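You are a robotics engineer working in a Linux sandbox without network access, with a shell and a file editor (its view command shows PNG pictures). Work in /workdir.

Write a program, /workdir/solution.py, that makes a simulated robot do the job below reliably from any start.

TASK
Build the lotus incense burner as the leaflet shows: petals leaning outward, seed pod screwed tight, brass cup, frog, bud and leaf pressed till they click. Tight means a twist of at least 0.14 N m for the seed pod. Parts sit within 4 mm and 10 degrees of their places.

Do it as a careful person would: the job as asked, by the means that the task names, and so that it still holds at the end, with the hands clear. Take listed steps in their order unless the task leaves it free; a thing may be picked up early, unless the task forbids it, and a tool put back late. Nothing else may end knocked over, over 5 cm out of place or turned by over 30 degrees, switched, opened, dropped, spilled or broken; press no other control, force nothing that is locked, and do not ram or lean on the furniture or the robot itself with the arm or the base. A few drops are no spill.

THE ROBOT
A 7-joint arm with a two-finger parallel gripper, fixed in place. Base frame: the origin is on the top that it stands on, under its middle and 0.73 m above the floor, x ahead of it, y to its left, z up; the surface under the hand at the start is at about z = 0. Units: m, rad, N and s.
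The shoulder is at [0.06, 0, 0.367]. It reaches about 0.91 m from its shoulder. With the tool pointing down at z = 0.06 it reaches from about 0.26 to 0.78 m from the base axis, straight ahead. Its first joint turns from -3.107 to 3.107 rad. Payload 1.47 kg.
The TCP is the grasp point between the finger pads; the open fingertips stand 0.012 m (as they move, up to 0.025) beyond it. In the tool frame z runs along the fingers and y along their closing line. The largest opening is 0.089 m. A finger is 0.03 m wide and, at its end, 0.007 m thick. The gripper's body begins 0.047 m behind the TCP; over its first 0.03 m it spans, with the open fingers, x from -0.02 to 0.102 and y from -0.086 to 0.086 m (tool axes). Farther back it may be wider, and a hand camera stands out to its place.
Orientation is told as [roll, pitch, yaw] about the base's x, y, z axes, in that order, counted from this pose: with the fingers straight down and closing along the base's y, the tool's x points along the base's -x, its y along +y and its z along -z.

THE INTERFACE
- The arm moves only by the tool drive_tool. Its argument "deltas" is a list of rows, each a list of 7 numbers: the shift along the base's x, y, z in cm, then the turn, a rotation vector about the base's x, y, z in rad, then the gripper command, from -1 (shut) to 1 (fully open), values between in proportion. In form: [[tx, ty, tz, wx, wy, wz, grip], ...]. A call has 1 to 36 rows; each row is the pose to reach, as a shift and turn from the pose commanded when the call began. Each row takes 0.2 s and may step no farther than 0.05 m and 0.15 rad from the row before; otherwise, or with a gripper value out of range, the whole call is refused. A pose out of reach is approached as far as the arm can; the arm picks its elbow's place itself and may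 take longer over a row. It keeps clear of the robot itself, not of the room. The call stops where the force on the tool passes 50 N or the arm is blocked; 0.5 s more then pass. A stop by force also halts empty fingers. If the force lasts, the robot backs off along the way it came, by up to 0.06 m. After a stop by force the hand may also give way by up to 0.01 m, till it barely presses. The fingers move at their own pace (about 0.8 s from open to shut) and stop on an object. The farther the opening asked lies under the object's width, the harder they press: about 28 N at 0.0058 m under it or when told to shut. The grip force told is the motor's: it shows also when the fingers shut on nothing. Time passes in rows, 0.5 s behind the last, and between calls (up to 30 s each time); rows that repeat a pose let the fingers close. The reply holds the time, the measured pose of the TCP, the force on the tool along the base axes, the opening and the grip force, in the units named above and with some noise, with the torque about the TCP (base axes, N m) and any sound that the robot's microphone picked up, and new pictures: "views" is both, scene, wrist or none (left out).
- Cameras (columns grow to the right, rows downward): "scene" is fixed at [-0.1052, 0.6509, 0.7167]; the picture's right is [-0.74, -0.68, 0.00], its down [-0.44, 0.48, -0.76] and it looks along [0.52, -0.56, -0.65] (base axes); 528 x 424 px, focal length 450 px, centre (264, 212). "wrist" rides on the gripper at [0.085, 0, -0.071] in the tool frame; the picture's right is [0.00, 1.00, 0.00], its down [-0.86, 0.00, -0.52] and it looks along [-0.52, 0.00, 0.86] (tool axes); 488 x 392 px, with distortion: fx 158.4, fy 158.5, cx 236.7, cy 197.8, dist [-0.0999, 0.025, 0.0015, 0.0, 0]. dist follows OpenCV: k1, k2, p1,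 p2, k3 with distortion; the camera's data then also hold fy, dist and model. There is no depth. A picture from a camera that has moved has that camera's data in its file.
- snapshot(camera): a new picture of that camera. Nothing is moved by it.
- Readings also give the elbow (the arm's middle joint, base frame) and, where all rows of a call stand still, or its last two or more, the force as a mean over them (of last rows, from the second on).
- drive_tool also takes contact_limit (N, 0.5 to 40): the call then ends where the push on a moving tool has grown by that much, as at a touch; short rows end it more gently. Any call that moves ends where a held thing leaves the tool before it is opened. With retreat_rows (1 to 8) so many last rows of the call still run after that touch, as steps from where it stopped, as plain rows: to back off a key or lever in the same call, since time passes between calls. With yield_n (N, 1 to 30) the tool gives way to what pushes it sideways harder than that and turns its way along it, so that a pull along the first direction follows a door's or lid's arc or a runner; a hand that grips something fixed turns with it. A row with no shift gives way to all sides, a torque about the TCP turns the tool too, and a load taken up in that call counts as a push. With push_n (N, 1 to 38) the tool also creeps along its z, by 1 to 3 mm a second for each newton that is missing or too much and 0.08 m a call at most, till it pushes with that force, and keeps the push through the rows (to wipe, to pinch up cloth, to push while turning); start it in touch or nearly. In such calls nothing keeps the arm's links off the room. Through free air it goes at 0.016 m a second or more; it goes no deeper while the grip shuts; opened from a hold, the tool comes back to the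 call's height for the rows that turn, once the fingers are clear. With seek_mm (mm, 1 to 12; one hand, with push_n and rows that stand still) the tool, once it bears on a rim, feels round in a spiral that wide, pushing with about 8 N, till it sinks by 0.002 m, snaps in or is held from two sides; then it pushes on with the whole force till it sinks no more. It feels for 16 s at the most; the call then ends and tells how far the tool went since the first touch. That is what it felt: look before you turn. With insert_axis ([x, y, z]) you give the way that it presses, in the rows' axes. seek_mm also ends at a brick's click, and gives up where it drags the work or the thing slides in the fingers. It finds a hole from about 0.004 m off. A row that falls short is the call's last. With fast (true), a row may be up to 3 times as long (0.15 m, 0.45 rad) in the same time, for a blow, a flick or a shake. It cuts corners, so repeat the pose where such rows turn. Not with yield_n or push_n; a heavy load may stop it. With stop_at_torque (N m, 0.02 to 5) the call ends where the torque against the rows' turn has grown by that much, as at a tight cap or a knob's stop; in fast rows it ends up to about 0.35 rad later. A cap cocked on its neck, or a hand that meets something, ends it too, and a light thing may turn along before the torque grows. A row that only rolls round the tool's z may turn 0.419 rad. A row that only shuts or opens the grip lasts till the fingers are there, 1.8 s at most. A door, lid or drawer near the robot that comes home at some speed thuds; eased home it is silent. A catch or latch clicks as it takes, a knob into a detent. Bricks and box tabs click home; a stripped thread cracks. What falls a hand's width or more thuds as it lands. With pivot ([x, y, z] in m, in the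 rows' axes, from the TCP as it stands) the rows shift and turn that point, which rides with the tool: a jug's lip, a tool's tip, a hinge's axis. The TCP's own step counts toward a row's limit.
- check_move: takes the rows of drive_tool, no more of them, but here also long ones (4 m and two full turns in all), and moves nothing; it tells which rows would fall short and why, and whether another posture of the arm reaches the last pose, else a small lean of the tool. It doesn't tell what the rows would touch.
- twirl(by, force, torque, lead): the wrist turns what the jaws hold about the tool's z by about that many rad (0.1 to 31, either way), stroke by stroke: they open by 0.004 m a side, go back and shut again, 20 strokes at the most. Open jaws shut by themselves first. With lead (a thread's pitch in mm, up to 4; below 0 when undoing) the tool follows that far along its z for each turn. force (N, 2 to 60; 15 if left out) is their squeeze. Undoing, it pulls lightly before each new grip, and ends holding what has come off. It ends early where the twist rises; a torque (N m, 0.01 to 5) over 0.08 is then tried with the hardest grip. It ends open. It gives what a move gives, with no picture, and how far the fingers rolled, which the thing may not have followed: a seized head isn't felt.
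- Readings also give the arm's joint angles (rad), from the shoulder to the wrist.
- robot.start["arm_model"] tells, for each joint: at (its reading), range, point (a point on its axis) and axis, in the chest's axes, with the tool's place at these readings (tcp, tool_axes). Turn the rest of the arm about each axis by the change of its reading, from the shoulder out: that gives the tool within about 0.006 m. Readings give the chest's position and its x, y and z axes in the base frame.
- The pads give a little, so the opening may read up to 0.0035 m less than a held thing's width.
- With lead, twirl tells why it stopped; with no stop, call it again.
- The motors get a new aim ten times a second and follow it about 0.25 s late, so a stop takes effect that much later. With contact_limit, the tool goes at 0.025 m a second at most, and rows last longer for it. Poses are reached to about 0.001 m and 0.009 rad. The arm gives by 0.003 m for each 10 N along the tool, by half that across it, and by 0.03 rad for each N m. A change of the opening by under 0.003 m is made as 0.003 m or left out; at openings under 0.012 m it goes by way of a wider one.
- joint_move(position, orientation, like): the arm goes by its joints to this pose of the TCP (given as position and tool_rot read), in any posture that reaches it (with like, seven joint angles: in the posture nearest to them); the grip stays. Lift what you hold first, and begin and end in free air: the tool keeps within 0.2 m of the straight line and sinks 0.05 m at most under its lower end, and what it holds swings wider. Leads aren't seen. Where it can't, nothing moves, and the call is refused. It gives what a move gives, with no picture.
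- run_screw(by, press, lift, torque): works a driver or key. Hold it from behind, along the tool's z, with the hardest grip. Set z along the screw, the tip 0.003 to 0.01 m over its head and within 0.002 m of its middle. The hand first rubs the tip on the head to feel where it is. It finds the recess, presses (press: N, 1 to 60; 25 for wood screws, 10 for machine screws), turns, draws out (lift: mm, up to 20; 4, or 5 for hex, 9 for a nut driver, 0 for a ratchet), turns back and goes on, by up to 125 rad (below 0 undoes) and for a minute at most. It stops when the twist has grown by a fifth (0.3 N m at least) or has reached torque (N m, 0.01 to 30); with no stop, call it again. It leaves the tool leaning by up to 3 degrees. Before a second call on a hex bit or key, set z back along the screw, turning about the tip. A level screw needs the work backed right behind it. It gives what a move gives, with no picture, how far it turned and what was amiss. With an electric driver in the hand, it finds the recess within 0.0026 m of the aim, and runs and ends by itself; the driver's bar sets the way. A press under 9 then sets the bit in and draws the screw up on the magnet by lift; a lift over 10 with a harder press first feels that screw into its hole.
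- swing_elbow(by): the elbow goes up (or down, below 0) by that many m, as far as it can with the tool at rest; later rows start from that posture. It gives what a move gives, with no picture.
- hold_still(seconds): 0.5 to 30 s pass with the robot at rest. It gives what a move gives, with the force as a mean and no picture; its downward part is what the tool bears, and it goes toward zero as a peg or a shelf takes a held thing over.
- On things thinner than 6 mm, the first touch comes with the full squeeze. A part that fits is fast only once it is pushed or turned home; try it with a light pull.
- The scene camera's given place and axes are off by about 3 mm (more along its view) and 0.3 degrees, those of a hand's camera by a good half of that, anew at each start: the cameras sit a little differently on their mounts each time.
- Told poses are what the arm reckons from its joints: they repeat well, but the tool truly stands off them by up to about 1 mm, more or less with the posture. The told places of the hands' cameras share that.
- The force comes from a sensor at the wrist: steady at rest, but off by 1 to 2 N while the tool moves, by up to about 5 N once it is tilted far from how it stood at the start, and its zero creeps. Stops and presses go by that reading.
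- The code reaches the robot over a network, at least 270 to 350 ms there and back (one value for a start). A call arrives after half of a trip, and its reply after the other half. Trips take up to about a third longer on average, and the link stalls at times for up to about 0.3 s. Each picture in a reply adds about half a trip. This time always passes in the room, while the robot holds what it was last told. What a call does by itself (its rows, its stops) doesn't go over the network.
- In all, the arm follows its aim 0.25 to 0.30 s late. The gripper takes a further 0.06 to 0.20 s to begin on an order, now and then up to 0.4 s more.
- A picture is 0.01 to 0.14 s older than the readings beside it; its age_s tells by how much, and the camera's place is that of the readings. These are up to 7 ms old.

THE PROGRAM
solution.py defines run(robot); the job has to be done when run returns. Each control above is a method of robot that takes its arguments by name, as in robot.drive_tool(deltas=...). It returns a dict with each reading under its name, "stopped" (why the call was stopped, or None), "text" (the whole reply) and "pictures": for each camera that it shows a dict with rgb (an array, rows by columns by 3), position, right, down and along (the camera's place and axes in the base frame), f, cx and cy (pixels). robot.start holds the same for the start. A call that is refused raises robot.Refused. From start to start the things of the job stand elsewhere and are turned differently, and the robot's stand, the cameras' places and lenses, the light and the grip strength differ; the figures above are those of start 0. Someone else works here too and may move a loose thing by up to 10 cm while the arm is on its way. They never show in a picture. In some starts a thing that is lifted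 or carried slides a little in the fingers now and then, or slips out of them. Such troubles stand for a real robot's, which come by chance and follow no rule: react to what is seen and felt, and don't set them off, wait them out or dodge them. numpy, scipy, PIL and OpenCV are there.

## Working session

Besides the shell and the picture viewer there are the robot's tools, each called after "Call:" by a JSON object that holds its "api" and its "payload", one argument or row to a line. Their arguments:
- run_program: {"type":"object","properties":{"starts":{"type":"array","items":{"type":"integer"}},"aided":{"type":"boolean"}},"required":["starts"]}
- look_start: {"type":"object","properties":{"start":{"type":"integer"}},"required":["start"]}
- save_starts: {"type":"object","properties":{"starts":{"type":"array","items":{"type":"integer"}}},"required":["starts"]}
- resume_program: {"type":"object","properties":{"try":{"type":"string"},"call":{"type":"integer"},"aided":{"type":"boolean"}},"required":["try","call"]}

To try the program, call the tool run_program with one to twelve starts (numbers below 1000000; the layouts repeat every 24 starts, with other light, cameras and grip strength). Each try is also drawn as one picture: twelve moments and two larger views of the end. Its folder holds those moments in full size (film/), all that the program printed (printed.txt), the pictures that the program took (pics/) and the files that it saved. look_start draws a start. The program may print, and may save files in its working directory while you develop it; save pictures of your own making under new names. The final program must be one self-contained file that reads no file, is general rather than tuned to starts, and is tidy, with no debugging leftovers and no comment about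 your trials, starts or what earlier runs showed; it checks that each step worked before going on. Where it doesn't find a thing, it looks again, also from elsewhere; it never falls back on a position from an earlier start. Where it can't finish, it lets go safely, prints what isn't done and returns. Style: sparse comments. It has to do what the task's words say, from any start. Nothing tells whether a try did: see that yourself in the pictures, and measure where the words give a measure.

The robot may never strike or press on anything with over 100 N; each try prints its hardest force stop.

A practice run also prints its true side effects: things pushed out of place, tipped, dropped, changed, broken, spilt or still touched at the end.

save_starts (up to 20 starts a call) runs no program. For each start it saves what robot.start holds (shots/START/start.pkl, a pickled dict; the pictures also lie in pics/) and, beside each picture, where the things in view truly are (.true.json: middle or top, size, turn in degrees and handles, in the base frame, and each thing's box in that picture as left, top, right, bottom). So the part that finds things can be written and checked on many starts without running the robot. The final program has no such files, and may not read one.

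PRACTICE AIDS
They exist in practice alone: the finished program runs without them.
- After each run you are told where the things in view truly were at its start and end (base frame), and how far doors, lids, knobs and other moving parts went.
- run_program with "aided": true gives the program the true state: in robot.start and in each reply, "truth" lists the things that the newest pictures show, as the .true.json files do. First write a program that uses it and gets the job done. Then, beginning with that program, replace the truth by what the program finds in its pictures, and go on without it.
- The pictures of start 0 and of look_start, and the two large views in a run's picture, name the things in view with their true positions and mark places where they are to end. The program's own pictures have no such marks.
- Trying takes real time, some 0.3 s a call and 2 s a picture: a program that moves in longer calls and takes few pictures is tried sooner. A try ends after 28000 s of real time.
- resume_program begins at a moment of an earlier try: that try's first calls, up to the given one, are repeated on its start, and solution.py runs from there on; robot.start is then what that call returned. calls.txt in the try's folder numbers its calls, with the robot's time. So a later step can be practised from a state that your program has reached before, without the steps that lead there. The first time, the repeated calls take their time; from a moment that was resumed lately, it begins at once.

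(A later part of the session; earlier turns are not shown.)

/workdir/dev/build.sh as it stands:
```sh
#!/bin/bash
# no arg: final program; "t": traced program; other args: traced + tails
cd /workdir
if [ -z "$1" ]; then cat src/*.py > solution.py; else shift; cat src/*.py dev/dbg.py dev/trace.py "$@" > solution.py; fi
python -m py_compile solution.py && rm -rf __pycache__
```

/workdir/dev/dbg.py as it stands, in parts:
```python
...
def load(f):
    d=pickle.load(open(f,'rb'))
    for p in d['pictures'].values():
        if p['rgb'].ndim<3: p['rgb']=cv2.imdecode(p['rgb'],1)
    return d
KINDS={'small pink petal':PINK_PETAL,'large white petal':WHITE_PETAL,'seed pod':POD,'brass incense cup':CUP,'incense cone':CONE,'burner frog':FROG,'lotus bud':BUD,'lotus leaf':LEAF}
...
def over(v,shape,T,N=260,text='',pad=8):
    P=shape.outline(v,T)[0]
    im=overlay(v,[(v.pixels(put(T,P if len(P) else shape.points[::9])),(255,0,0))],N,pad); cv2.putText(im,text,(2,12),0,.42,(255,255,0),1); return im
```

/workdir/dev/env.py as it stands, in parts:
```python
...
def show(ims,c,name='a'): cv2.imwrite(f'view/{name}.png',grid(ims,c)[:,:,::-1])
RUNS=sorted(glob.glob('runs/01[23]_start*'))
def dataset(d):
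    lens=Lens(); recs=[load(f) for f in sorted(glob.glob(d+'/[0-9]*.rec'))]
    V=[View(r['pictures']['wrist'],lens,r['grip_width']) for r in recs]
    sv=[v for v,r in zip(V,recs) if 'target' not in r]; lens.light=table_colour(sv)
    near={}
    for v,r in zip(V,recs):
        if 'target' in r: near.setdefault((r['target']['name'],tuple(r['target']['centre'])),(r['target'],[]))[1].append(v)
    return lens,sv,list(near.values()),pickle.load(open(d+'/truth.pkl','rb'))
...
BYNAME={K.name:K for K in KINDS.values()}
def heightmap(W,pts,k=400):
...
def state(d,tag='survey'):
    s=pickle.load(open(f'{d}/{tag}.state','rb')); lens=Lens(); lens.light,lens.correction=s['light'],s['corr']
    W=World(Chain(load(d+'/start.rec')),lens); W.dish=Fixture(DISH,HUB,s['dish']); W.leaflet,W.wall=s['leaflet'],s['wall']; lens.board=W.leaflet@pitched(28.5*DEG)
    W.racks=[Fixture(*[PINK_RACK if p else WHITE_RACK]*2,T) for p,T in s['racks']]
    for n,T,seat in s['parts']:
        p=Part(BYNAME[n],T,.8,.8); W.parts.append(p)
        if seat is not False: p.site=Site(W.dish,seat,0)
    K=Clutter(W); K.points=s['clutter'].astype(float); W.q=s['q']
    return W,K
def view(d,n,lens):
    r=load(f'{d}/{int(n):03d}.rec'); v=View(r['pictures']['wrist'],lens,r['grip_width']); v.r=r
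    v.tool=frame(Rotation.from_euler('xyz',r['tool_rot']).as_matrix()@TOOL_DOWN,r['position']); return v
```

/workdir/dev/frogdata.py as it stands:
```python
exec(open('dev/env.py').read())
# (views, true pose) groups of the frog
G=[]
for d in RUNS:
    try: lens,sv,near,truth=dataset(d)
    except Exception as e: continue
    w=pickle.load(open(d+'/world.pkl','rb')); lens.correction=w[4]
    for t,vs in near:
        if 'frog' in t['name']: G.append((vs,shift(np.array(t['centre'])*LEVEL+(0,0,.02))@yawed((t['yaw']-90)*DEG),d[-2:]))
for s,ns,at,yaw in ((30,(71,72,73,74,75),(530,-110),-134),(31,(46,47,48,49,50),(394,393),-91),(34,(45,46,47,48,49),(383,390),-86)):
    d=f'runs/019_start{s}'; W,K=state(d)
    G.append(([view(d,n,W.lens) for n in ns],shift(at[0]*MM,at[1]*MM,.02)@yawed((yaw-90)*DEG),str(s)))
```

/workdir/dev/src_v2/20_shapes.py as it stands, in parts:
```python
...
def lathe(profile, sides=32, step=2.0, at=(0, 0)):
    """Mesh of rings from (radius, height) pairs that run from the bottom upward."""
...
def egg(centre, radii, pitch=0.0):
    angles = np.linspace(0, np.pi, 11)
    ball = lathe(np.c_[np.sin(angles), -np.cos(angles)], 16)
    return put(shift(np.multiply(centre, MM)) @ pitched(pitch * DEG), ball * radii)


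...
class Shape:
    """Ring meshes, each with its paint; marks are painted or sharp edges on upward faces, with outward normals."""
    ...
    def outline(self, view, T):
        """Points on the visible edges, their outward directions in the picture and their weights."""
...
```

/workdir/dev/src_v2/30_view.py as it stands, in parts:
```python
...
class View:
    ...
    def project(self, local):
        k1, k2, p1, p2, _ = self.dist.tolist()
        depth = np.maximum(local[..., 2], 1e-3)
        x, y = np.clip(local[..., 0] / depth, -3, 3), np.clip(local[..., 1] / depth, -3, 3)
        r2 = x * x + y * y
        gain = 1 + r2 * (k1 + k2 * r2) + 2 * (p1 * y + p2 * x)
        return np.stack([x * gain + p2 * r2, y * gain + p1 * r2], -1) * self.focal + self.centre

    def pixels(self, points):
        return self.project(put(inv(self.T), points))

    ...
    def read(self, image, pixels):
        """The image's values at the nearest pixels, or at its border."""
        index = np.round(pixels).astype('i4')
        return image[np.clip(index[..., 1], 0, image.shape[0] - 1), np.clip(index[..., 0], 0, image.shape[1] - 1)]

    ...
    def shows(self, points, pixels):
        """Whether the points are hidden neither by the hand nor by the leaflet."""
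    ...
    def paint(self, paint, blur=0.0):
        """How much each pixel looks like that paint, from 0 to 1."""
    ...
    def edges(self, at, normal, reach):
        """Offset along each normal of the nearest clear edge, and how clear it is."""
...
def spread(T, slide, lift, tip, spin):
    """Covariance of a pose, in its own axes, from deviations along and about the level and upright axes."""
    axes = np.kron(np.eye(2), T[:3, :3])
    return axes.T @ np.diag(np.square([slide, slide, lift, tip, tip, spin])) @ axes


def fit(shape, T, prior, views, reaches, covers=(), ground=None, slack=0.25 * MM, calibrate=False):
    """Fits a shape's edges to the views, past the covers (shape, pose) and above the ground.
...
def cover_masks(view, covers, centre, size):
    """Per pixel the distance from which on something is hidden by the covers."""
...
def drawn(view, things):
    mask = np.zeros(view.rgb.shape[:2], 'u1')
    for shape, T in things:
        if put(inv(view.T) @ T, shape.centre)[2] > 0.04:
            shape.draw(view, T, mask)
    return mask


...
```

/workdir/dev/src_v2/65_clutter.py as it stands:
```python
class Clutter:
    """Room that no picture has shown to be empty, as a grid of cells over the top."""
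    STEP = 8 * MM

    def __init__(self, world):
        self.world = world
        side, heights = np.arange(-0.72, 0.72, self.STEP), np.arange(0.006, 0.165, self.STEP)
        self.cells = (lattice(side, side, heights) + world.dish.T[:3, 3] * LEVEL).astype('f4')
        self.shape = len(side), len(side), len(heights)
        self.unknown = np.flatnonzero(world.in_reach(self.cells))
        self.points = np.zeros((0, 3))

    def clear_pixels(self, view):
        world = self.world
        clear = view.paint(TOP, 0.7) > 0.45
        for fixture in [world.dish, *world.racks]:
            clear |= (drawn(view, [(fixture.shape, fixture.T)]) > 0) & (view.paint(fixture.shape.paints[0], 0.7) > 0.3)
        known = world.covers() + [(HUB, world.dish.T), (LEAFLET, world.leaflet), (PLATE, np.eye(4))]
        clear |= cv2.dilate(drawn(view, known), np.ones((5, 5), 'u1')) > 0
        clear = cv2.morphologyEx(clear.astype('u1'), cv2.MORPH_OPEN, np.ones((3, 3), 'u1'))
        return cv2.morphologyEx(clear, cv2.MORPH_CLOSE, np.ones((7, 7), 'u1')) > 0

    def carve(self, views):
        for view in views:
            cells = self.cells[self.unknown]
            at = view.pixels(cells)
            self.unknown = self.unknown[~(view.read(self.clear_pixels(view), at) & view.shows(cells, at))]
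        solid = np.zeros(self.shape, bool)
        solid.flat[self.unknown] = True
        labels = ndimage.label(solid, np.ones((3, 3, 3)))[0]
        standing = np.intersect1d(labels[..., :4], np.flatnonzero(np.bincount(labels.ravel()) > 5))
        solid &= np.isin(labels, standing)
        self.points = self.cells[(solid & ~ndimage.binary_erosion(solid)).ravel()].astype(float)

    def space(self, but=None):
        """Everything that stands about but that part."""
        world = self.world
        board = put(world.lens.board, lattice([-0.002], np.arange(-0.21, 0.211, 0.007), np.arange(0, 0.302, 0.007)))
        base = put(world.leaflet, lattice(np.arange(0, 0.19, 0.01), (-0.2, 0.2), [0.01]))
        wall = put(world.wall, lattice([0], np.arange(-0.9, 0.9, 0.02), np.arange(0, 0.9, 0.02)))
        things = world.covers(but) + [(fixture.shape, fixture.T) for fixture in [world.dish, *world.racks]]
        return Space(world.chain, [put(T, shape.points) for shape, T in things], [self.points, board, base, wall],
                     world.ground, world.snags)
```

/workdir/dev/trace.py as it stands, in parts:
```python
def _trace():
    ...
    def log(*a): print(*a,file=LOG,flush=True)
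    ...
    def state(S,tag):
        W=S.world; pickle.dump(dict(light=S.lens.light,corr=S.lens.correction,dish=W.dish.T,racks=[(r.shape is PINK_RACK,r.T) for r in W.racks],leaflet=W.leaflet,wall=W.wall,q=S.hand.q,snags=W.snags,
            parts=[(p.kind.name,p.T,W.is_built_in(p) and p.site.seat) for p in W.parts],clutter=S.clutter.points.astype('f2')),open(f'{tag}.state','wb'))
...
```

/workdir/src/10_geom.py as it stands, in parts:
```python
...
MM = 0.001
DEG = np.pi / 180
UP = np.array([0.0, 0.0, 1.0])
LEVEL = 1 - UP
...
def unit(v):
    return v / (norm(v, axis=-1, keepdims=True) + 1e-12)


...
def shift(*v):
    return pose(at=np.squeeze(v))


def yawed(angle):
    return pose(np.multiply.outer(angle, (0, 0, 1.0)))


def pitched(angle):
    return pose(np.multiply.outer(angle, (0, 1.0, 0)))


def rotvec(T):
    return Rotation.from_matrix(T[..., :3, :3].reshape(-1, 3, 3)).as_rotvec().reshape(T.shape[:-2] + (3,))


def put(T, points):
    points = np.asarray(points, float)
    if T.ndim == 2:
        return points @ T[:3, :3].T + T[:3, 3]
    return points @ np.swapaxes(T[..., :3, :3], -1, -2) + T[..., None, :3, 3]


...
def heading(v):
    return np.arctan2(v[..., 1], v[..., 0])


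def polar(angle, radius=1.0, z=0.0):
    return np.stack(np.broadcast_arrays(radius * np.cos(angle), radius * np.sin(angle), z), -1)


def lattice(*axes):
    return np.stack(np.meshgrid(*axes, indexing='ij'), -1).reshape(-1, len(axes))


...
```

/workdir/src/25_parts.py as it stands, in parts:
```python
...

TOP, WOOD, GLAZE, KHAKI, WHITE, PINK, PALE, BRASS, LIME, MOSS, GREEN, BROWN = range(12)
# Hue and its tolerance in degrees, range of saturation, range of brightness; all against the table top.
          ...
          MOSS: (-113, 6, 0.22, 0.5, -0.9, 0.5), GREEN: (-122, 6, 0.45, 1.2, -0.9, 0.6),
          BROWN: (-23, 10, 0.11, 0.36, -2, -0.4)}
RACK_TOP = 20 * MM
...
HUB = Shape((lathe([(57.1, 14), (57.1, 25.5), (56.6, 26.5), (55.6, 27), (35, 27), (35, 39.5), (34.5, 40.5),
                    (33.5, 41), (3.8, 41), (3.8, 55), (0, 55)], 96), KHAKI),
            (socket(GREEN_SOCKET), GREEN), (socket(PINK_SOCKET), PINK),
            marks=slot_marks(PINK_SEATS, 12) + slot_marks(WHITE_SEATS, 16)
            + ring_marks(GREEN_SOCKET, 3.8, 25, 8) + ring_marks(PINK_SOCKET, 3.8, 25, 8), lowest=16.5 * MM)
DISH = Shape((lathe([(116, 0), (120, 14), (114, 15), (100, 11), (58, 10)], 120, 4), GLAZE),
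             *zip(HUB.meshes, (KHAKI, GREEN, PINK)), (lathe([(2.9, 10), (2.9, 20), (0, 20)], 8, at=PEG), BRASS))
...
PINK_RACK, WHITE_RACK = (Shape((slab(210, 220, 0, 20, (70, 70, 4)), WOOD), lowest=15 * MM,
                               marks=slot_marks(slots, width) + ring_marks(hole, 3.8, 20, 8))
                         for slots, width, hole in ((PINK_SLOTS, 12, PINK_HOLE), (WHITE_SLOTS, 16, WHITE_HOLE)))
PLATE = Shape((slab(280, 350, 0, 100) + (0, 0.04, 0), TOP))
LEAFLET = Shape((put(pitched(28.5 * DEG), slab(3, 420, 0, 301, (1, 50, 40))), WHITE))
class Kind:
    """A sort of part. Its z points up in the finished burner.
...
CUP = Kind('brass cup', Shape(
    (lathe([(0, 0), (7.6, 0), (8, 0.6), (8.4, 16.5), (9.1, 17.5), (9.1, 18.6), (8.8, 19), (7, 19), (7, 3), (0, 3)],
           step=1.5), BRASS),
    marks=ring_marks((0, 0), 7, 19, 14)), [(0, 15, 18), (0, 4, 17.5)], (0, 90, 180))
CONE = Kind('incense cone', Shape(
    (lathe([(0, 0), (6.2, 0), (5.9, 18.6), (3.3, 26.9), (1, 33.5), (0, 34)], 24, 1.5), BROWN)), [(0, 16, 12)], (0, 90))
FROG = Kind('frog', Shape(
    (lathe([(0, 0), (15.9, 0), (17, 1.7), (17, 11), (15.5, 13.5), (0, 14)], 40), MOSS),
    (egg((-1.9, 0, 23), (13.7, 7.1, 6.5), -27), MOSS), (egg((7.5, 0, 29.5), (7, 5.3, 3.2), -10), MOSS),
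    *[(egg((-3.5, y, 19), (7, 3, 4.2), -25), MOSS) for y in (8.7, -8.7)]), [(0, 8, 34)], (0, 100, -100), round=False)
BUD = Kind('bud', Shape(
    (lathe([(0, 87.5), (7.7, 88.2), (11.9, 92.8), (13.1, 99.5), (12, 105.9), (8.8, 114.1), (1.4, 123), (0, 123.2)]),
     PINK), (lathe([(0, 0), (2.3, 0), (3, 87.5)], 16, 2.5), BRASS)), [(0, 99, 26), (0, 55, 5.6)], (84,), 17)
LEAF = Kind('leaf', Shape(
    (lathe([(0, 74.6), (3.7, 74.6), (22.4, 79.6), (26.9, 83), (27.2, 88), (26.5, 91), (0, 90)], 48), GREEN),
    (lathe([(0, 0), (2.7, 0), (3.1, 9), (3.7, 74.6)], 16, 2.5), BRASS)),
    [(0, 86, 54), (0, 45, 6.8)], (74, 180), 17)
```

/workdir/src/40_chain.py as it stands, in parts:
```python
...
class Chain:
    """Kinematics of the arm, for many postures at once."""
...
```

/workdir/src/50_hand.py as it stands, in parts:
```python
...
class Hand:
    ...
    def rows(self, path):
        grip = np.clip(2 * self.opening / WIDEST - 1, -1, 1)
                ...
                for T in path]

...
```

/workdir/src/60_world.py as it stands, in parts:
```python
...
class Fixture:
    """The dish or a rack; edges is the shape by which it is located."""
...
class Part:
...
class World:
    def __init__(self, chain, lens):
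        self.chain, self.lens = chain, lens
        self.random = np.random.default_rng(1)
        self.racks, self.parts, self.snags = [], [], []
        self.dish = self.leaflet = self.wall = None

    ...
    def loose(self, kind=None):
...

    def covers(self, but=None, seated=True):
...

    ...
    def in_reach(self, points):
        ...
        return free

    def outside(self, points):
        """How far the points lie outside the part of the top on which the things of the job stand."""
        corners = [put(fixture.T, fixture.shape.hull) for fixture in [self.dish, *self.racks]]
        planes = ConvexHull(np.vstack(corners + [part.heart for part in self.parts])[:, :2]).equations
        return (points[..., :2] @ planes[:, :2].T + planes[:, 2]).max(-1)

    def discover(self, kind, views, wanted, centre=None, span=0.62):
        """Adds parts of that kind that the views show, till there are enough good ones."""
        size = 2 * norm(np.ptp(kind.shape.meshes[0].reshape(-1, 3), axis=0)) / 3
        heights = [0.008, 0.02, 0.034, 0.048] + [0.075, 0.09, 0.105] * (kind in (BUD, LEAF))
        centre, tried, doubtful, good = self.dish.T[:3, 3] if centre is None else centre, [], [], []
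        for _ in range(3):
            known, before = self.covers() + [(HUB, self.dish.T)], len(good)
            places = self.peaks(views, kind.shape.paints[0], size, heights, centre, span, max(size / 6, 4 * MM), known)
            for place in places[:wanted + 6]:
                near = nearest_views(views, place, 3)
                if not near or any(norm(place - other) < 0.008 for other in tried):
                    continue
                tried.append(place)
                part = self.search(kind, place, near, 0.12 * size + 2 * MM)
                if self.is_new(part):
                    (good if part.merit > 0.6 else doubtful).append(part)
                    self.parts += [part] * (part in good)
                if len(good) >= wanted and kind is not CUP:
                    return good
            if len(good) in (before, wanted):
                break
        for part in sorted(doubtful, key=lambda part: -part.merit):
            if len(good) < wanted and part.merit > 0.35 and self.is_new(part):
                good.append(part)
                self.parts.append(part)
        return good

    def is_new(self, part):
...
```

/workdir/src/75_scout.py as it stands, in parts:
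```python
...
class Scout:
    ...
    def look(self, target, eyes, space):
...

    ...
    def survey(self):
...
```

View /workdir/view/a.png

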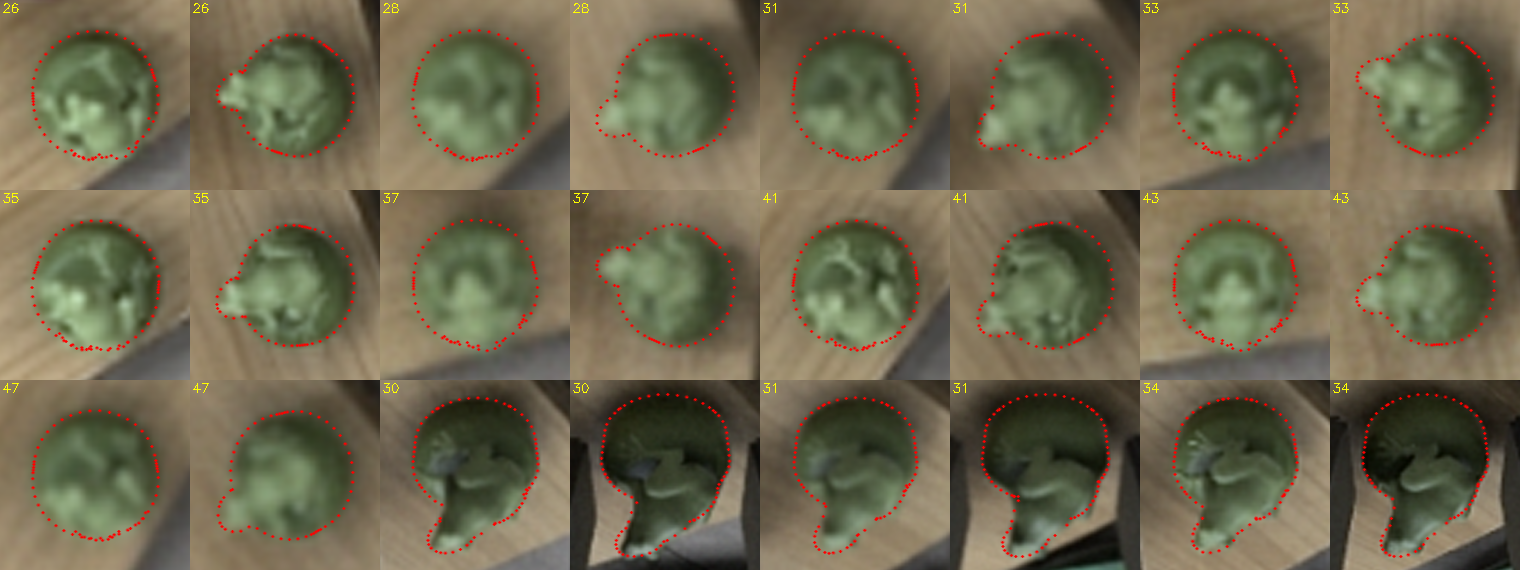

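```bash
cd /workdir && cat > dev/e_close.py <<'E'

def run(robot):
    job = Job(robot); S = job.scout; S.survey(); W = job.world
    for kind, rings in ((FROG, ((0.13, 0.11), (0.11, 0.15), (0.07, 0.18))), (LEAF, ((0.14, 0.11),)), (CUP, ((0.11, 0.15),))):
        part = W.loose(kind)[0]; space = S.clutter.space()
        for k, (radius, height) in enumerate(rings):
            for a in np.arange(0, 360, 30 if kind is FROG else 60) + 10 * k:
                v = S.look(part.heart, part.heart + polar(a * DEG, radius, height), space)
                if v: log('V', kind.name, v[0].n, a)
    print([(t['name'], t['centre'], t['yaw']) for t in robot.drive_tool(deltas=job.hand.rows([job.hand.aim]), views='both').get('truth', []) if 'frog' in t['name']])
E
dev/build.sh t dev/e_close.py
```

```text
(no output)
```

Call:
{"api": "run_program", "payload": {
  "starts": [33,43],
  "aided": true
}}

```text
start 33: the program ran to its end; ended at 266 s after 143 calls; force stops 0; side effects: none; picture: runs/024_start33/film.png
truly, at the start (base frame, m): lotus leaf dish middle [0.269, 0.04, 0.028], turned -93.0 degrees; small pink petal middle [0.524, -0.269, 0.005], turned -141.0 degrees; small pink petal middle [0.418, -0.332, 0.005], turned 21.0 degrees; small pink petal middle [0.335, -0.333, 0.024], turned 127.0 degrees; small pink petal middle [0.379, -0.266, 0.005], turned 152.0 degrees; large white petal middle [0.232, 0.416, 0.021], turned -66.0 degrees; large white petal middle [0.04, 0.418, 0.006], turned 165.0 degrees; large white petal middle [0.012, 0.247, 0.006], turned -156.0 degrees; large white petal middle [0.271, 0.332, 0.037], turned 0.0 degrees; large white petal middle [0.441, 0.343, 0.006], turned 12.0 degrees; incense cone middle [0.397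, -0.2, 0.017], turned -138.0 degrees; seed pod middle [0.319, -0.168, 0.041], turned 86.0 degrees; brass incense cup middle [0.446, -0.364, 0.01], turned -101.0 degrees; lotus bud middle [0.311, -0.281, 0.066], turned -94.0 degrees; lotus leaf middle [0.333, 0.365, 0.05], turned -90.0 degrees; burner frog middle [0.333, 0.24, 0.036], turned -90.0 degrees
truly, at the end (base frame, m): lotus leaf dish middle [0.269, 0.04, 0.028], turned -93.0 degrees; small pink petal middle [0.524, -0.269, 0.005], turned -141.0 degrees; small pink petal middle [0.418, -0.332, 0.005], turned 21.0 degrees; small pink petal middle [0.335, -0.333, 0.024], turned 127.0 degrees; small pink petal middle [0.379, -0.266, 0.005], turned 152.0 degrees; large white petal middle [0.232, 0.416, 0.021], turned -66.0 degrees; large white petal middle [0.04, 0.418, 0.006], turned 165.0 degrees; large white petal middle [0.012, 0.247, 0.006], turned -156.0 degrees; large white petal middle [0.271, 0.332, 0.037], turned 0.0 degrees; large white petal middle [0.441, 0.343, 0.006], turned 12.0 degrees; incense cone middle [0.397, -0.2, 0.017], turned -138.0 degrees; seed pod middle [0.319, -0.168, 0.041], turned 86.0 degrees; brass incense cup middle [0.446, -0.364, 0.01], turned -101.0 degrees; lotus bud middle [0.311, -0.281, 0.066], turned -94.0 degrees; lotus leaf middle [0.333, 0.365, 0.05], turned -90.0 degrees; burner frog middle [0.333, 0.24, 0.036], turned -90.0 degrees
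[('burner frog', [0.333, 0.24, 0.036], -90.0)]

start 43: the program ran to its end; ended at 250 s after 138 calls; force stops 0; side effects: none; picture: runs/024_start43/film.png
truly, at the start (base frame, m): lotus leaf dish middle [0.288, 0.113, 0.028], turned -91.0 degrees; small pink petal middle [0.224, -0.275, 0.004], turned 127.0 degrees; small pink petal middle [0.401, -0.25, 0.022], turned 99.0 degrees; small pink petal middle [0.484, -0.213, 0.005], turned -4.0 degrees; small pink petal middle [0.453, -0.034, 0.005], turned -71.0 degrees; large white petal middle [0.188, 0.435, 0.006], turned 67.0 degrees; large white petal middle [0.067, 0.278, 0.006], turned 73.0 degrees; large white petal middle [0.211, 0.523, 0.006], turned 25.0 degrees; large white petal middle [0.335, 0.415, 0.037], turned -3.0 degrees; large white petal middle [0.524, 0.367, 0.006], turned -81.0 degrees; incense cone middle [0.459, 0.257, 0.017], turned -134.0 degrees; seed pod middle [0.378, -0.075, 0.041], turned 90.0 degrees; brass incense cup middle [0.464, 0.032, 0.01], turned 64.0 degrees; lotus bud middle [0.378, -0.188, 0.066], turned -90.0 degrees; lotus leaf middle [0.398, 0.444, 0.05], turned -93.0 degrees; burner frog middle [0.391, 0.319, 0.036], turned -93.0 degrees
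truly, at the end (base frame, m): lotus leaf dish middle [0.288, 0.113, 0.028], turned -91.0 degrees; small pink petal middle [0.154, -0.148, 0.005], turned 90.0 degrees; small pink petal middle [0.401, -0.25, 0.022], turned 99.0 degrees; small pink petal middle [0.484, -0.213, 0.005], turned -4.0 degrees; small pink petal middle [0.453, -0.034, 0.005], turned -71.0 degrees; large white petal middle [0.188, 0.435, 0.006], turned 67.0 degrees; large white petal middle [0.067, 0.278, 0.006], turned 73.0 degrees; large white petal middle [0.211, 0.523, 0.006], turned 25.0 degrees; large white petal middle [0.335, 0.415, 0.037], turned -3.0 degrees; large white petal middle [0.524, 0.367, 0.006], turned -81.0 degrees; incense cone middle [0.459, 0.257, 0.017], turned -134.0 degrees; seed pod middle [0.378, -0.075, 0.041], turned 90.0 degrees; brass incense cup middle [0.464, 0.032, 0.01], turned 64.0 degrees; lotus bud middle [0.378, -0.188, 0.066], turned -90.0 degrees; lotus leaf middle [0.398, 0.444, 0.05], turned -93.0 degrees; burner frog middle [0.391, 0.319, 0.036], turned -93.0 degrees
[('burner frog', [0.391, 0.319, 0.036], -93.0)]
```

```bash
cd /workdir && export OMP_NUM_THREADS=1; cat >> dev/frogdata.py <<'E'
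C=[]
for s,at,yaw in ((33,(333,240),-90),(43,(391,319),-93)):
    d=f'runs/024_start{s}'; W,K=state(d)
    ns=[int(l.split()[-2]) for l in open(d+'/log.txt') if l.startswith('V frog')]
    C.append(([view(d,n,W.lens) for n in ns],shift(at[0]*MM,at[1]*MM,.02)@yawed((yaw-90)*DEG),str(s)))
E
cat > /tmp/a.py <<'E'
exec(open('dev/frogdata.py').read())
vs,T,tag=C[0]
T1,_,s=fit(FROG.shape,T,spread(T,2*MM,1*MM,.003,.002),vs,(3,2,1.5)); print(s,(inv(T)@T1)[:3,3]*1000,len(vs))
ims=[]
for v in vs[:24]:
    e=put(inv(T1),v.T[:3,3]); ims.append(over(v,FROG.shape,T1,250,f'az{heading(e)/DEG:.0f} el{np.arcsin(unit(e)[2])/DEG:.0f}',4))
show(ims,6)
E
python /tmp/a.py
```

```text
0.6218203267025232 [ 0.89 -0.42 -0.3 ] 35
```

View /workdir/view/a.png

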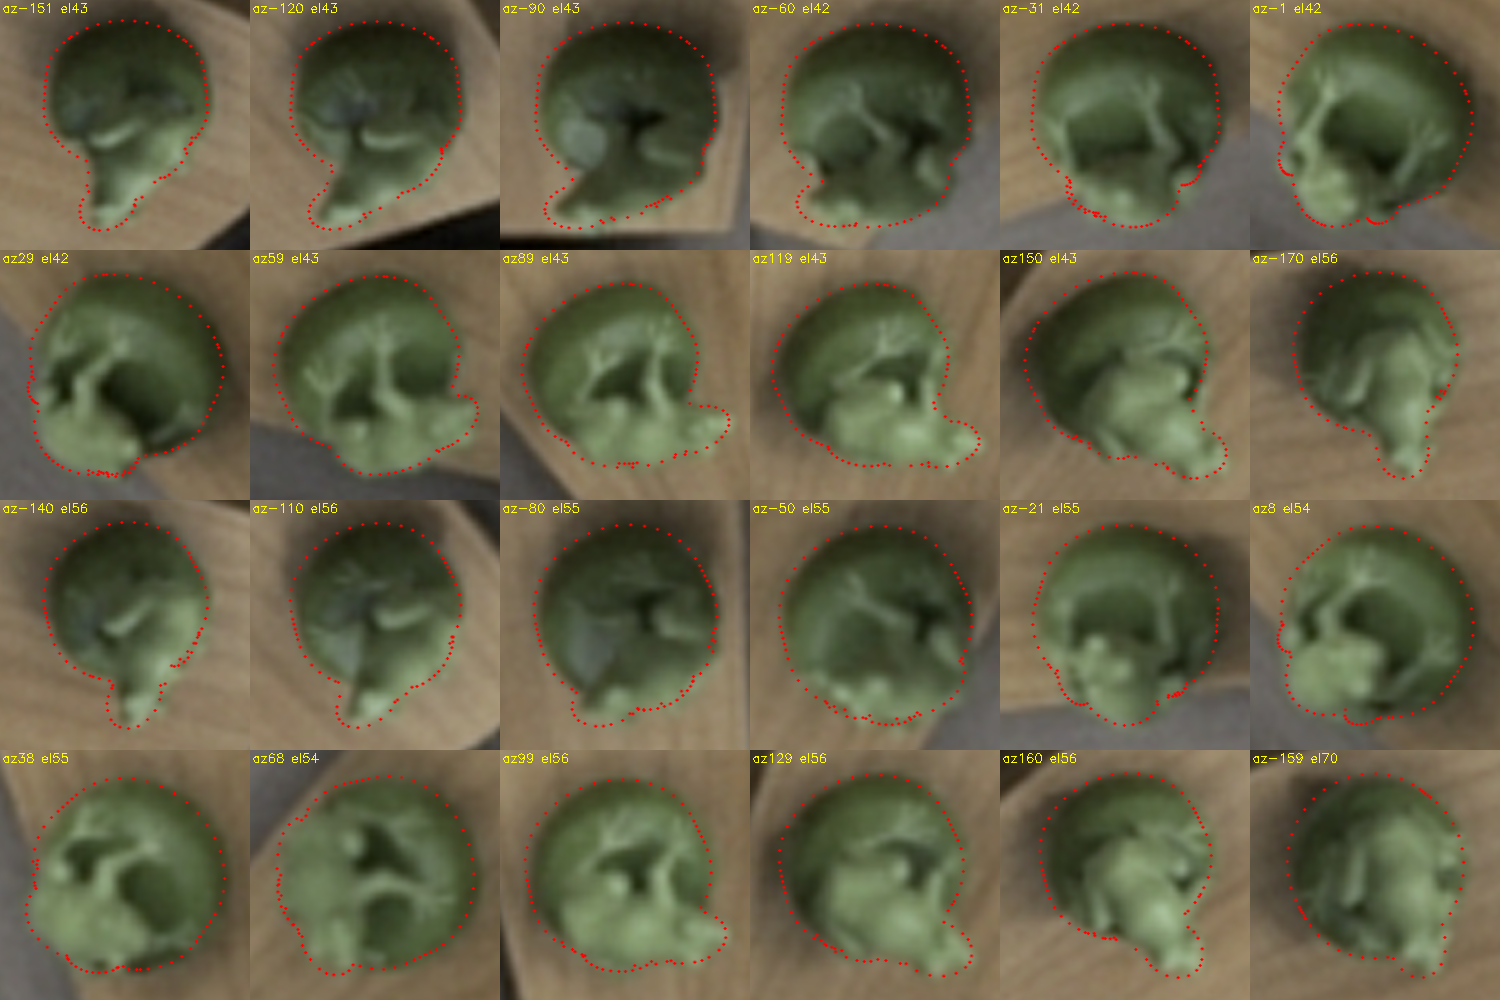

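```bash
cd /workdir && export OMP_NUM_THREADS=1; cat > dev/f_frog.py <<'E'
exec(open('dev/frogdata.py').read())
from scipy.optimize import least_squares
def pieces(p):
    b=p[:6]; body,head,eye,thigh,leg=p[6:12],p[12:18],p[18:22],p[22:29],p[29:36]
    out=[np.array([(0,0),(b[0],0),(b[1],b[2]),(b[1],b[3]),(b[4],b[5]),(0,b[5]+.3)])]
    out.append(((body[0],0,body[1]),body[2:5],body[5]*10)); out.append(((head[0],0,head[1]),head[2:5],head[5]*10))
    for s in (1,-1):
        out.append((eye[:3]*(1,s,1),[eye[3]]*3,0)); out.append((thigh[:3]*(1,s,1),thigh[3:6],thigh[6]*10)); out.append((leg[:3]*(1,s,1),leg[3:6],leg[6]*10))
    return out
def meshes(p,step=2.0):
    P=pieces(p); return [lathe(P[0],40,step)]+[egg(*e) for e in P[1:]]
def shape(p): return Shape(*[(m,MOSS) for m in meshes(p)])
p0=np.array([15.9,17,1.7,11,15.5,13.5, -1.9,23,13.7,7.1,6.5,-2.7, 7.5,29.5,7,4.5,3,-1.5, 8,2.8,31.3,1.7, -3.5,8.7,19,7,3,4.2,-2.5, 6,6.5,19,1.8,1.8,7,0])
D=polar(np.arange(40)*np.pi/20)[:,:2]
groups=C+G[-3:]+G[:11:2]; p=p0.copy(); poses=[g[1] for g in groups]
for it in range(5):
    S=shape(p); data=[]; sup=[]
    for k,(vs,T0,tag) in enumerate(groups):
        vs=vs[it%2::2] if len(vs)>10 else vs
        T,_,s=fit(S,T0,spread(T0,2*MM,.5*MM,.002,.006),vs,(3,2,1.5)); sup.append(s)
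        for v in vs:
            Tv,_,s=fit(S,T,spread(T,.4*MM,.1*MM,.0005,.0005),[v],(2,1.5),slack=.01*MM)
            P,N,w=S.outline(v,Tv); at=v.pixels(put(Tv,P)); ok=v.shows(put(Tv,P),at); off,cl=v.edges(at,N,2); ok&=cl>.25
            data.append((v,inv(v.T)@Tv,(at+off[:,None]*N)[ok]@D.T,np.sqrt((w*cl)[ok])))
    def res(p):
        M=[m[:,::1].reshape(-1,3) for m in meshes(p,50)]; cut=np.cumsum([0]+[len(m) for m in M])[:-1]; M=np.vstack(M); out=[]
        for v,L,E,w in data:
            h=np.maximum.reduceat(v.project(put(L,M))@D.T,cut)
            out.append(w*(E[:,None]-h).max(-1).min(-1))
        return np.r_[np.concatenate(out),(p-p0)*.25]
    r=least_squares(res,p,loss='cauchy',f_scale=.35,max_nfev=6,diff_step=None,x_scale=1); p=r.x
    print(it,round(r.cost,1),np.round(sup,2),flush=True)
print(p.round(1).tolist()); pickle.dump(p,open('dev/frog.cal','wb'))
for name,S in (('old',FROG.shape),('new',shape(p))):
    e=[]
    for vs,T,tag in G:
        T2,_,s2=fit(S,T,spread(T,2*MM,.5*MM,.02,.2),vs,(3,3,2,1.5)); e.append(rotvec(inv(T)@T2)[2]/DEG)
    print(name,np.round(e))
    for vs,T,tag in C:
        o=[]
        for v in vs:
            T2,_,s2=fit(S,T,spread(T,2*MM,.5*MM,.01,.2),[v],(3,3,2,1.5)); e=put(inv(T),v.T[:3,3]); o.append(f'{heading(e)/DEG:.0f}/{np.arcsin(unit(e)[2])/DEG:.0f}:{rotvec(inv(T)@T2)[2]/DEG:.0f}')
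        if name=='new': print(' '.join(o))
E
timeout 550 python dev/f_frog.py
```

```text
0 132.9 [0.63 0.69 0.61 0.58 0.68 0.8  0.82 0.69 0.81 0.79 0.7 ]
1 120.0 [0.65 0.72 0.67 0.6  0.68 0.84 0.87 0.68 0.83 0.82 0.72]
2 121.5 [0.66 0.73 0.68 0.61 0.7  0.84 0.87 0.69 0.84 0.81 0.72]
3 115.4 [0.65 0.73 0.69 0.62 0.7  0.83 0.87 0.69 0.83 0.81 0.72]
4 119.4 [0.66 0.73 0.69 0.62 0.72 0.83 0.86 0.68 0.83 0.81 0.72]
[15.8, 16.9, 1.8, 10.8, 15.4, 12.4, -1.7, 24.1, 13.0, 7.0, 5.2, -1.8, 6.1, 29.7, 7.8, 3.4, 3.0, -0.9, 7.4, 3.7, 32.3, 0.9, -6.9, 9.9, 20.8, 6.7, 0.7, 0.8, -5.5, 6.1, 7.3, 19.7, 1.7, -1.9, 7.0, -1.3]
old [-5. -5.  8.  9.  1.  6. -5.  3. -3. -6. -7.  1. -2.  2.]
new [ 1.  1.  2.  3.  2.  1.  2.  0.  3. -2.  4. -1. -1. -5.]
-150/43:2 -120/42:0 -90/43:2 -60/42:1 -30/42:-5 -1/42:-4 28/42:-0 59/43:-8 89/43:-2 119/43:1 150/43:2 -170/56:2 -139/56:3 -110/56:-4 -80/55:6 -50/55:-0 -21/55:-2 8/54:-2 37/55:-18 68/54:-3 99/56:-2 129/56:0 160/56:5 -159/70:4 -129/70:-2 -99/70:-1 -69/70:-4 -41/69:-2 -11/69:-7 17/69:-7 49/70:1 81/69:2 110/70:-1 140/69:2 169/69:1
-147/41:-0 -117/41:-2 -57/41:-4 -28/41:-3 2/42:-3 32/41:1 62/41:-5 92/42:-3 122/42:-2 152/42:1 -168/55:2 -138/55:5 -107/55:2 -78/55:-0 -48/55:3 -18/54:-3 12/54:0 42/54:-6 72/55:-0 102/55:-5 132/55:-3 162/55:2 -158/70:3 -127/70:0 -98/70:0 -68/69:-7 -38/69:-0 -9/69:-2 21/69:4 51/70:4 82/70:1 113/70:-1 144/69:-1 174/69:2
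```

```bash
cd /workdir && export OMP_NUM_THREADS=1; cp -r src dev/src_v3; python - <<'E'
import re
p='src/25_parts.py'; s=open(p).read()
a=s.index("FROG = Kind("); b=s.index("BUD = Kind(")
s=s[:a]+'''FROG = Kind('frog', Shape(
    (lathe([(0, 0), (15.8, 0), (16.9, 1.8), (16.9, 10.8), (15.4, 12.4), (0, 12.7)], 40), MOSS),
    (egg((-1.7, 0, 24.1), (13, 7, 5.2), -18), MOSS), (egg((6.1, 0, 29.7), (7.8, 3.4, 3), -9), MOSS),
    *[(egg((x, side * y, z), radii, pitch), MOSS) for side in (1, -1) for x, y, z, radii, pitch in
      ((7.4, 3.7, 32.3, 0.9, 0), (-6.9, 9.9, 20.8, (6.7, 0.8, 0.8), -55), (6.1, 7.3, 19.7, (1.7, 1.9, 7), -13))]),
    [(0, 7.5, 33.8)], (0, 100, -100), round=False)
'''+s[b:]
s=s.replace("(7, 19), (7, 3), (0, 3)],\n           step=1.5), BRASS),","(7, 19), (7, 11.5),\n            (0, 11.5)], step=1.5), BRASS),")
open(p,'w').write(s)
E
cat > /tmp/a.py <<'E'
exec(open('dev/env.py').read())
for d in RUNS+sorted(glob.glob('runs/019*'))+sorted(glob.glob('runs/024*')):
    if os.path.exists(d+'/survey.state'):
        W,K=state(d); V=[view(d,n,W.lens) for n in range(13)]; real={k:W.loose(k)[0].heart for k in (CUP,CONE)}
    else:
        lens,V,near,truth=dataset(d); w=pickle.load(open(d+'/world.pkl','rb')); lens.correction=w[4]
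        W=World(Chain(load(d+'/start.rec')),lens); W.dish=Fixture(DISH,HUB,w[0]); W.leaflet,W.wall=w[2],w[3]; lens.board=W.leaflet@pitched(28.5*DEG)
        W.racks=[Fixture(*[PINK_RACK if p else WHITE_RACK]*2,T) for p,T in w[1]] if isinstance(w[1][0],tuple) else w[1]
        W.parts=[Part(BYNAME[x[0]],x[1],.8,.8) for x in w[5]]
        real={KINDS[t['name']]:np.array(t['centre']) for t in truth if t['name'] in KINDS}
    W.parts=[p for p in W.parts if p.kind not in (CUP,CONE)]; base=list(W.parts); o=d[-2:]
    for k in (CUP,CONE):
        G=W.discover(k,V,3); W.parts=list(base)
        o+=' | '+' '.join(f"{'*'*int(norm(p.heart-real[k])<.012)}{p.merit:.2f}/{W.outside(p.heart)*1000:.0f}" for p in G)
    print(o,flush=True)
E
timeout 500 python /tmp/a.py
```

```text
Traceback (most recent call last):
  File "/tmp/a.py", line 14, in <module>
    o+=' | '+' '.join(f"{'*'*int(norm(p.heart-real[k])<.012)}{p.merit:.2f}/{W.outside(p.heart)*1000:.0f}" for p in G)
             ~~~~~~~~^^^^^^^^^^^^^^^^^^^^^^^^^^^^^^^^^^^^^^^^^^^^^^^^^^^^^^^^^^^^^^^^^^^^^^^^^^^^^^^^^^^^^^^^^^^^^^^^
  File "/tmp/a.py", line 14, in <genexpr>
    o+=' | '+' '.join(f"{'*'*int(norm(p.heart-real[k])<.012)}{p.merit:.2f}/{W.outside(p.heart)*1000:.0f}" for p in G)
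                                                                            ~~~~~~~~~^^^^^^^^^
  File "src", line 1197, in outside
AttributeError: 'tuple' object has no attribute 'hull'
```

```bash
cd /workdir && export OMP_NUM_THREADS=1; grep -n "world.pkl" dev/*.py | head -3; sed -i 's/W.racks=\[Fixture(\*\[PINK_RACK if p else WHITE_RACK\]\*2,T) for p,T in w\[1\]\] if isinstance(w\[1\]\[0\],tuple) else w\[1\]/W.racks=[Fixture(*[PINK_RACK if r[0] else WHITE_RACK]*2,r[1]) for r in w[1]]/' /tmp/a.py; python - <<'E'
import pickle
w=pickle.load(open('/workdir/runs/013_start31/world.pkl','rb')); print([type(x) for x in w], w[1][0], w[5][0])
E
```

```text
dev/frogdata.py:7:    w=pickle.load(open(d+'/world.pkl','rb')); lens.correction=w[4]
dev/t_find.py:5:    W.dish,W.racks,W.leaflet,W.wall,lens.correction=pickle.load(open(d+'/world.pkl','rb'))[:5]
dev/t_find.py:21:    print(f' [{time.time()-t0:.0f}s]'); pickle.dump((W.dish,W.racks,W.leaflet,W.wall,lens.correction,[(p.kind.name,p.T) for p in W.parts]),open(d+'/world.pkl','wb'))
[<class 'numpy.ndarray'>, <class 'list'>, <class 'numpy.ndarray'>, <class 'numpy.ndarray'>, <class 'numpy.ndarray'>, <class 'list'>] [[-9.95364054e-01 -9.61414493e-02 -2.68734723e-03  2.74187794e-01]
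 [ 9.61459939e-02 -9.95365931e-01 -1.61612541e-03 -6.97140342e-02]
 [-2.51951724e-03 -1.86701081e-03  9.99995083e-01 -2.45629357e-04]
 [ 0.00000000e+00  0.00000000e+00  0.00000000e+00  1.00000000e+00]] ('seed pod', array([[-0.93229877,  0.36094497,  0.023189  ,  0.35407265],
       [-0.36108904, -0.93252872, -0.00221311, -0.01754941],
       [ 0.0208256 , -0.01043658,  0.99972865,  0.01998737],
       [ 0.        ,  0.        ,  0.        ,  1.        ]]))
```

```bash
cd /workdir && export OMP_NUM_THREADS=1; cat >> dev/env.py <<'E'
def surveyed(d):
    """World, survey views and true hearts of any run with a survey"""
    if os.path.exists(d+'/survey.state'):
        W,K=state(d); n=int(sorted(glob.glob(d+'/[0-9]*.state')+['z/015.x'])[0].split('/')[-1][:3])-2
        return W,[view(d,i,W.lens) for i in range(n)],{p.kind:p.heart for p in W.parts[::-1]}
    lens,V,near,truth=dataset(d); w=pickle.load(open(d+'/world.pkl','rb')); lens.correction=w[4]
    W=World(Chain(load(d+'/start.rec')),lens); W.dish=Fixture(DISH,HUB,w[0]); W.leaflet,W.wall=w[2],w[3]; lens.board=W.leaflet@pitched(28.5*DEG)
    W.racks=[Fixture(*[PINK_RACK if put(inv(W.leaflet),T[:3,3])[1]<0 else WHITE_RACK]*2,T) for T in w[1]]
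    W.parts=[Part(BYNAME[x[0]],x[1],.8,.8) for x in w[5]]
    return W,V,{KINDS[t['name']]:np.array(t['centre']) for t in truth if t['name'] in KINDS}
E
cat > /tmp/a.py <<'E'
exec(open('dev/env.py').read())
for d in (RUNS+sorted(glob.glob('runs/019*'))+sorted(glob.glob('runs/024*')))[int(sys.argv[1])::2]:
    W,V,real=surveyed(d)
    W.parts=[p for p in W.parts if p.kind not in (CUP,CONE)]; base=list(W.parts); o=d[-11:]
    for k in (CUP,CONE):
        G=W.discover(k,V,3); W.parts=list(base)
        o+=' | '+' '.join(f"{'*'*int(k in real and norm(p.heart-real[k])<.012)}{p.merit:.2f}/{W.outside(p.heart)*1000:.0f}" for p in G)
    print(o,flush=True)
E
timeout 500 python /tmp/a.py 0 & timeout 500 python /tmp/a.py 1; wait
```

```text
012_start25 | *0.71/-66 0.35/67 | *0.91/-47
012_start24 | *0.67/60 0.52/151 | *0.88/-7
013_start28 | *0.69/-42 0.37/70 | *0.77/-125
013_start26 | *0.77/-55 0.61/151 0.39/71 | *0.89/-80
013_start31 | *0.69/-102 0.48/139 0.36/100 | *0.76/-83
013_start30 | *0.75/46 0.58/143 | *0.82/-8
013_start35 | *0.78/5 0.48/150 0.40/-110 | *0.93/30
013_start33 | *0.73/40 0.58/148 0.53/-61 | *0.81/-113
013_start38 | *0.80/68 0.52/134 | *0.88/-51
013_start37 | *0.72/-27 0.57/148 0.50/143 | *0.61/-15
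013_start43 | *0.72/-39 0.45/156 0.39/-203 | *0.87/-58
013_start41 | *0.80/-16 | *0.86/-72
013_start47 | *0.68/-77 0.42/73 0.39/-201 | *0.84/-59
013_start44 | *0.79/107 0.47/149 0.41/-176 | *0.84/-33
019_start31 | *0.67/-102 0.57/146 | *0.71/-83
019_start30 | *0.83/46 0.60/145 0.54/-69 | *0.85/-8
019_start34 | *0.81/-88 0.51/148 | *0.88/-22
019_start33 | *0.72/40 0.65/148 0.35/-204 | *0.87/-114
024_start43 | *0.72/-39 0.43/159 | *0.80/-58
024_start33 | *0.73/41 0.64/148 | *0.90/-113
```

```bash
cd /workdir && export OMP_NUM_THREADS=1; python - <<'E'
def sub(p,*pairs):
    s=open(p).read()
    for a,b in zip(pairs[::2],pairs[1::2]):
        assert s.count(a)==1,(p,a,s.count(a)); s=s.replace(a,b)
    open(p,'w').write(s)
open('dev/sub.py','w').write('''def sub(p,*pairs):
    p='/workdir/'+p; s=open(p).read()
    for a,b in zip(pairs[::2],pairs[1::2]):
        assert s.count(a)==1,(p,a,s.count(a)); s=s.replace(a,b)
    open(p,'w').write(s)
def cut(p,a,b,new):
    p='/workdir/'+p; s=open(p).read(); assert s.count(a)==1,(a,s.count(a)); i=s.index(a); j=s.index(b,i) if b else len(s)
    open(p,'w').write(s[:i]+new+s[j:])
''')
exec(open('dev/sub.py').read())
sub('src/25_parts.py',"GREEN, BROWN = range(12)","GREEN, BROWN, TEAK = range(13)",
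"BROWN: (-23, 10, 0.11, 0.36, -2, -0.4)}","BROWN: (-23, 10, 0.11, 0.36, -2, -0.4), TEAK: (-48, 14, 0.08, 0.45, -1.2, 0.3)}")
cut('src/65_clutter.py','class Clutter:','    def space(self','''class Clutter:
    """Room that the pictures have not shown to be empty, as a grid of cells over the top."""
    STEP = 8 * MM

    def __init__(self, world):
        self.world = world
        side, heights = np.arange(-0.72, 0.72, self.STEP), np.arange(0.006, 0.165, self.STEP)
        cells = lattice(side, side, heights) + world.dish.T[:3, 3] * LEVEL
        self.shape, self.cells = (len(side), len(side), len(heights)), cells.astype('f4')
        self.beyond = world.outside(cells[::len(heights)]).reshape(len(side), -1) > 0.01
        self.unknown = np.flatnonzero(world.in_reach(cells))
        self.votes = np.zeros(len(self.unknown), int)
        self.points = np.zeros((0, 3))

    def clear_pixels(self, view):
        world = self.world
        clear = view.paint(TOP, 0.7) > 0.45
        for fixture in [world.dish, *world.racks]:
            clear |= (drawn(view, [(fixture.shape, fixture.T)]) > 0) & (view.paint(fixture.shape.paints[0], 0.7) > 0.3)
        known = world.covers() + [(HUB, world.dish.T), (LEAFLET, world.leaflet), (PLATE, np.eye(4))]
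        clear |= cv2.dilate(drawn(view, known), np.ones((5, 5), 'u1')) > 0
        clear = cv2.morphologyEx(clear.astype('u1'), cv2.MORPH_OPEN, np.ones((3, 3), 'u1'))
        return cv2.morphologyEx(clear, cv2.MORPH_CLOSE, np.ones((7, 7), 'u1')) > 0

    def carve(self, views):
        """One clear view empties a cell among the things of the job; beyond them the views vote."""
        for view in views:
            cells, eye = self.cells[self.unknown], view.T[:3, 3]
            at, behind = view.pixels(cells), cover_masks(view, self.world.covers(), eye - UP, 9) + 0.07
            seen = view.shows(cells, at) & (norm(cells - eye, axis=1) < view.read(behind, at))
            furniture = cv2.morphologyEx((view.paint(TEAK, 0.7) > 0.4).astype('u1'), cv2.MORPH_OPEN, np.ones((19, 19)))
            clear = view.read(self.clear_pixels(view), at) | (view.read(furniture, at) > 0) & (cells[:, 2] > 0.04)
            weight = np.where(self.beyond.ravel()[self.unknown // self.shape[2]], 3, 20)
            votes = np.minimum(self.votes + seen * np.where(clear, -weight, 1), 8)
            self.unknown, self.votes = self.unknown[votes > -5], votes[votes > -5]
        solid = np.zeros(self.shape, bool)
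        solid.flat[self.unknown[self.votes >= 0]] = True
        labels = ndimage.label(solid, np.ones((3, 3, 3)))[0]
        standing = np.intersect1d(labels[..., :4], np.flatnonzero(np.bincount(labels.ravel()) > 5))
        solid &= np.isin(labels, standing)
        self.points = self.cells[(solid & ~ndimage.binary_erosion(solid)).ravel()].astype(float)

''')
sub('src/60_world.py',"self.racks, self.parts, self.snags = [], [], []","self.racks, self.parts, self.snags, self.haunts = [], [], [], []",
"np.vstack(corners + [part.heart for part in self.parts])","np.vstack(corners + self.haunts)",
'''                if self.is_new(part):
                    (good if part.merit > 0.6 else doubtful).append(part)
                    self.parts += [part] * (part in good)
                if len(good) >= wanted and kind is not CUP:
                    return good
            if len(good) in (before, wanted):
                break
''','''                least = 0.35 if self.outside(part.heart) < 0.11 else 0.72 if kind is CUP else 0.5
                if part.merit > max(least, 0.6) and self.is_new(part):
                    good.append(part)
                    self.parts.append(part)
                    self.haunts.append(part.heart)
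                elif part.merit > least:
                    doubtful.append(part)
                if len(good) == wanted:
                    return good
            if len(good) == before:
                break
''',"if len(good) < wanted and part.merit > 0.35 and self.is_new(part):","if len(good) < wanted and self.is_new(part):")
sub('dev/env.py',"    K=Clutter(W); K.points","    W.haunts=s.get('haunts') or [p.heart for p in W.parts if p.kind is not CUP]\n    K=Clutter(W); K.points","    return W,V,{KINDS","    W.haunts=[p.heart for p in W.parts if p.kind is not CUP]\n    return W,V,{KINDS")
sub('dev/trace.py',"snags=W.snags,","snags=W.snags,haunts=W.haunts,")
E
cat > /tmp/a.py <<'E'
exec(open('dev/env.py').read())
ims=[]
for d in ('runs/019_start30','runs/019_start31','runs/019_start33','runs/019_start34','runs/024_start43','runs/013_start44','runs/013_start26','runs/013_start38'):
    W,V,real=surveyed(d); t=time.time()
    K=Clutter(W); K.carve(V); im=heightmap(W,K.points,330); cv2.putText(im,d[-2:],(2,12),0,.45,(255,255,0),1); ims.append(im); print(time.time()-t,len(K.points))
    if d[-2:]=='31':
        K.carve([view(d,n,W.lens) for n in range(176,264,2)]); ims.append(heightmap(W,K.points,330))
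show(ims,3)
E
python /tmp/a.py
```

```text
1.6847827434539795 22800
1.4140753746032715 23396
1.6585397720336914 23498
1.3708419799804688 22233
1.4986484050750732 28018
1.0784971714019775 19544
1.108522653579712 20445
1.1205291748046875 24460
```

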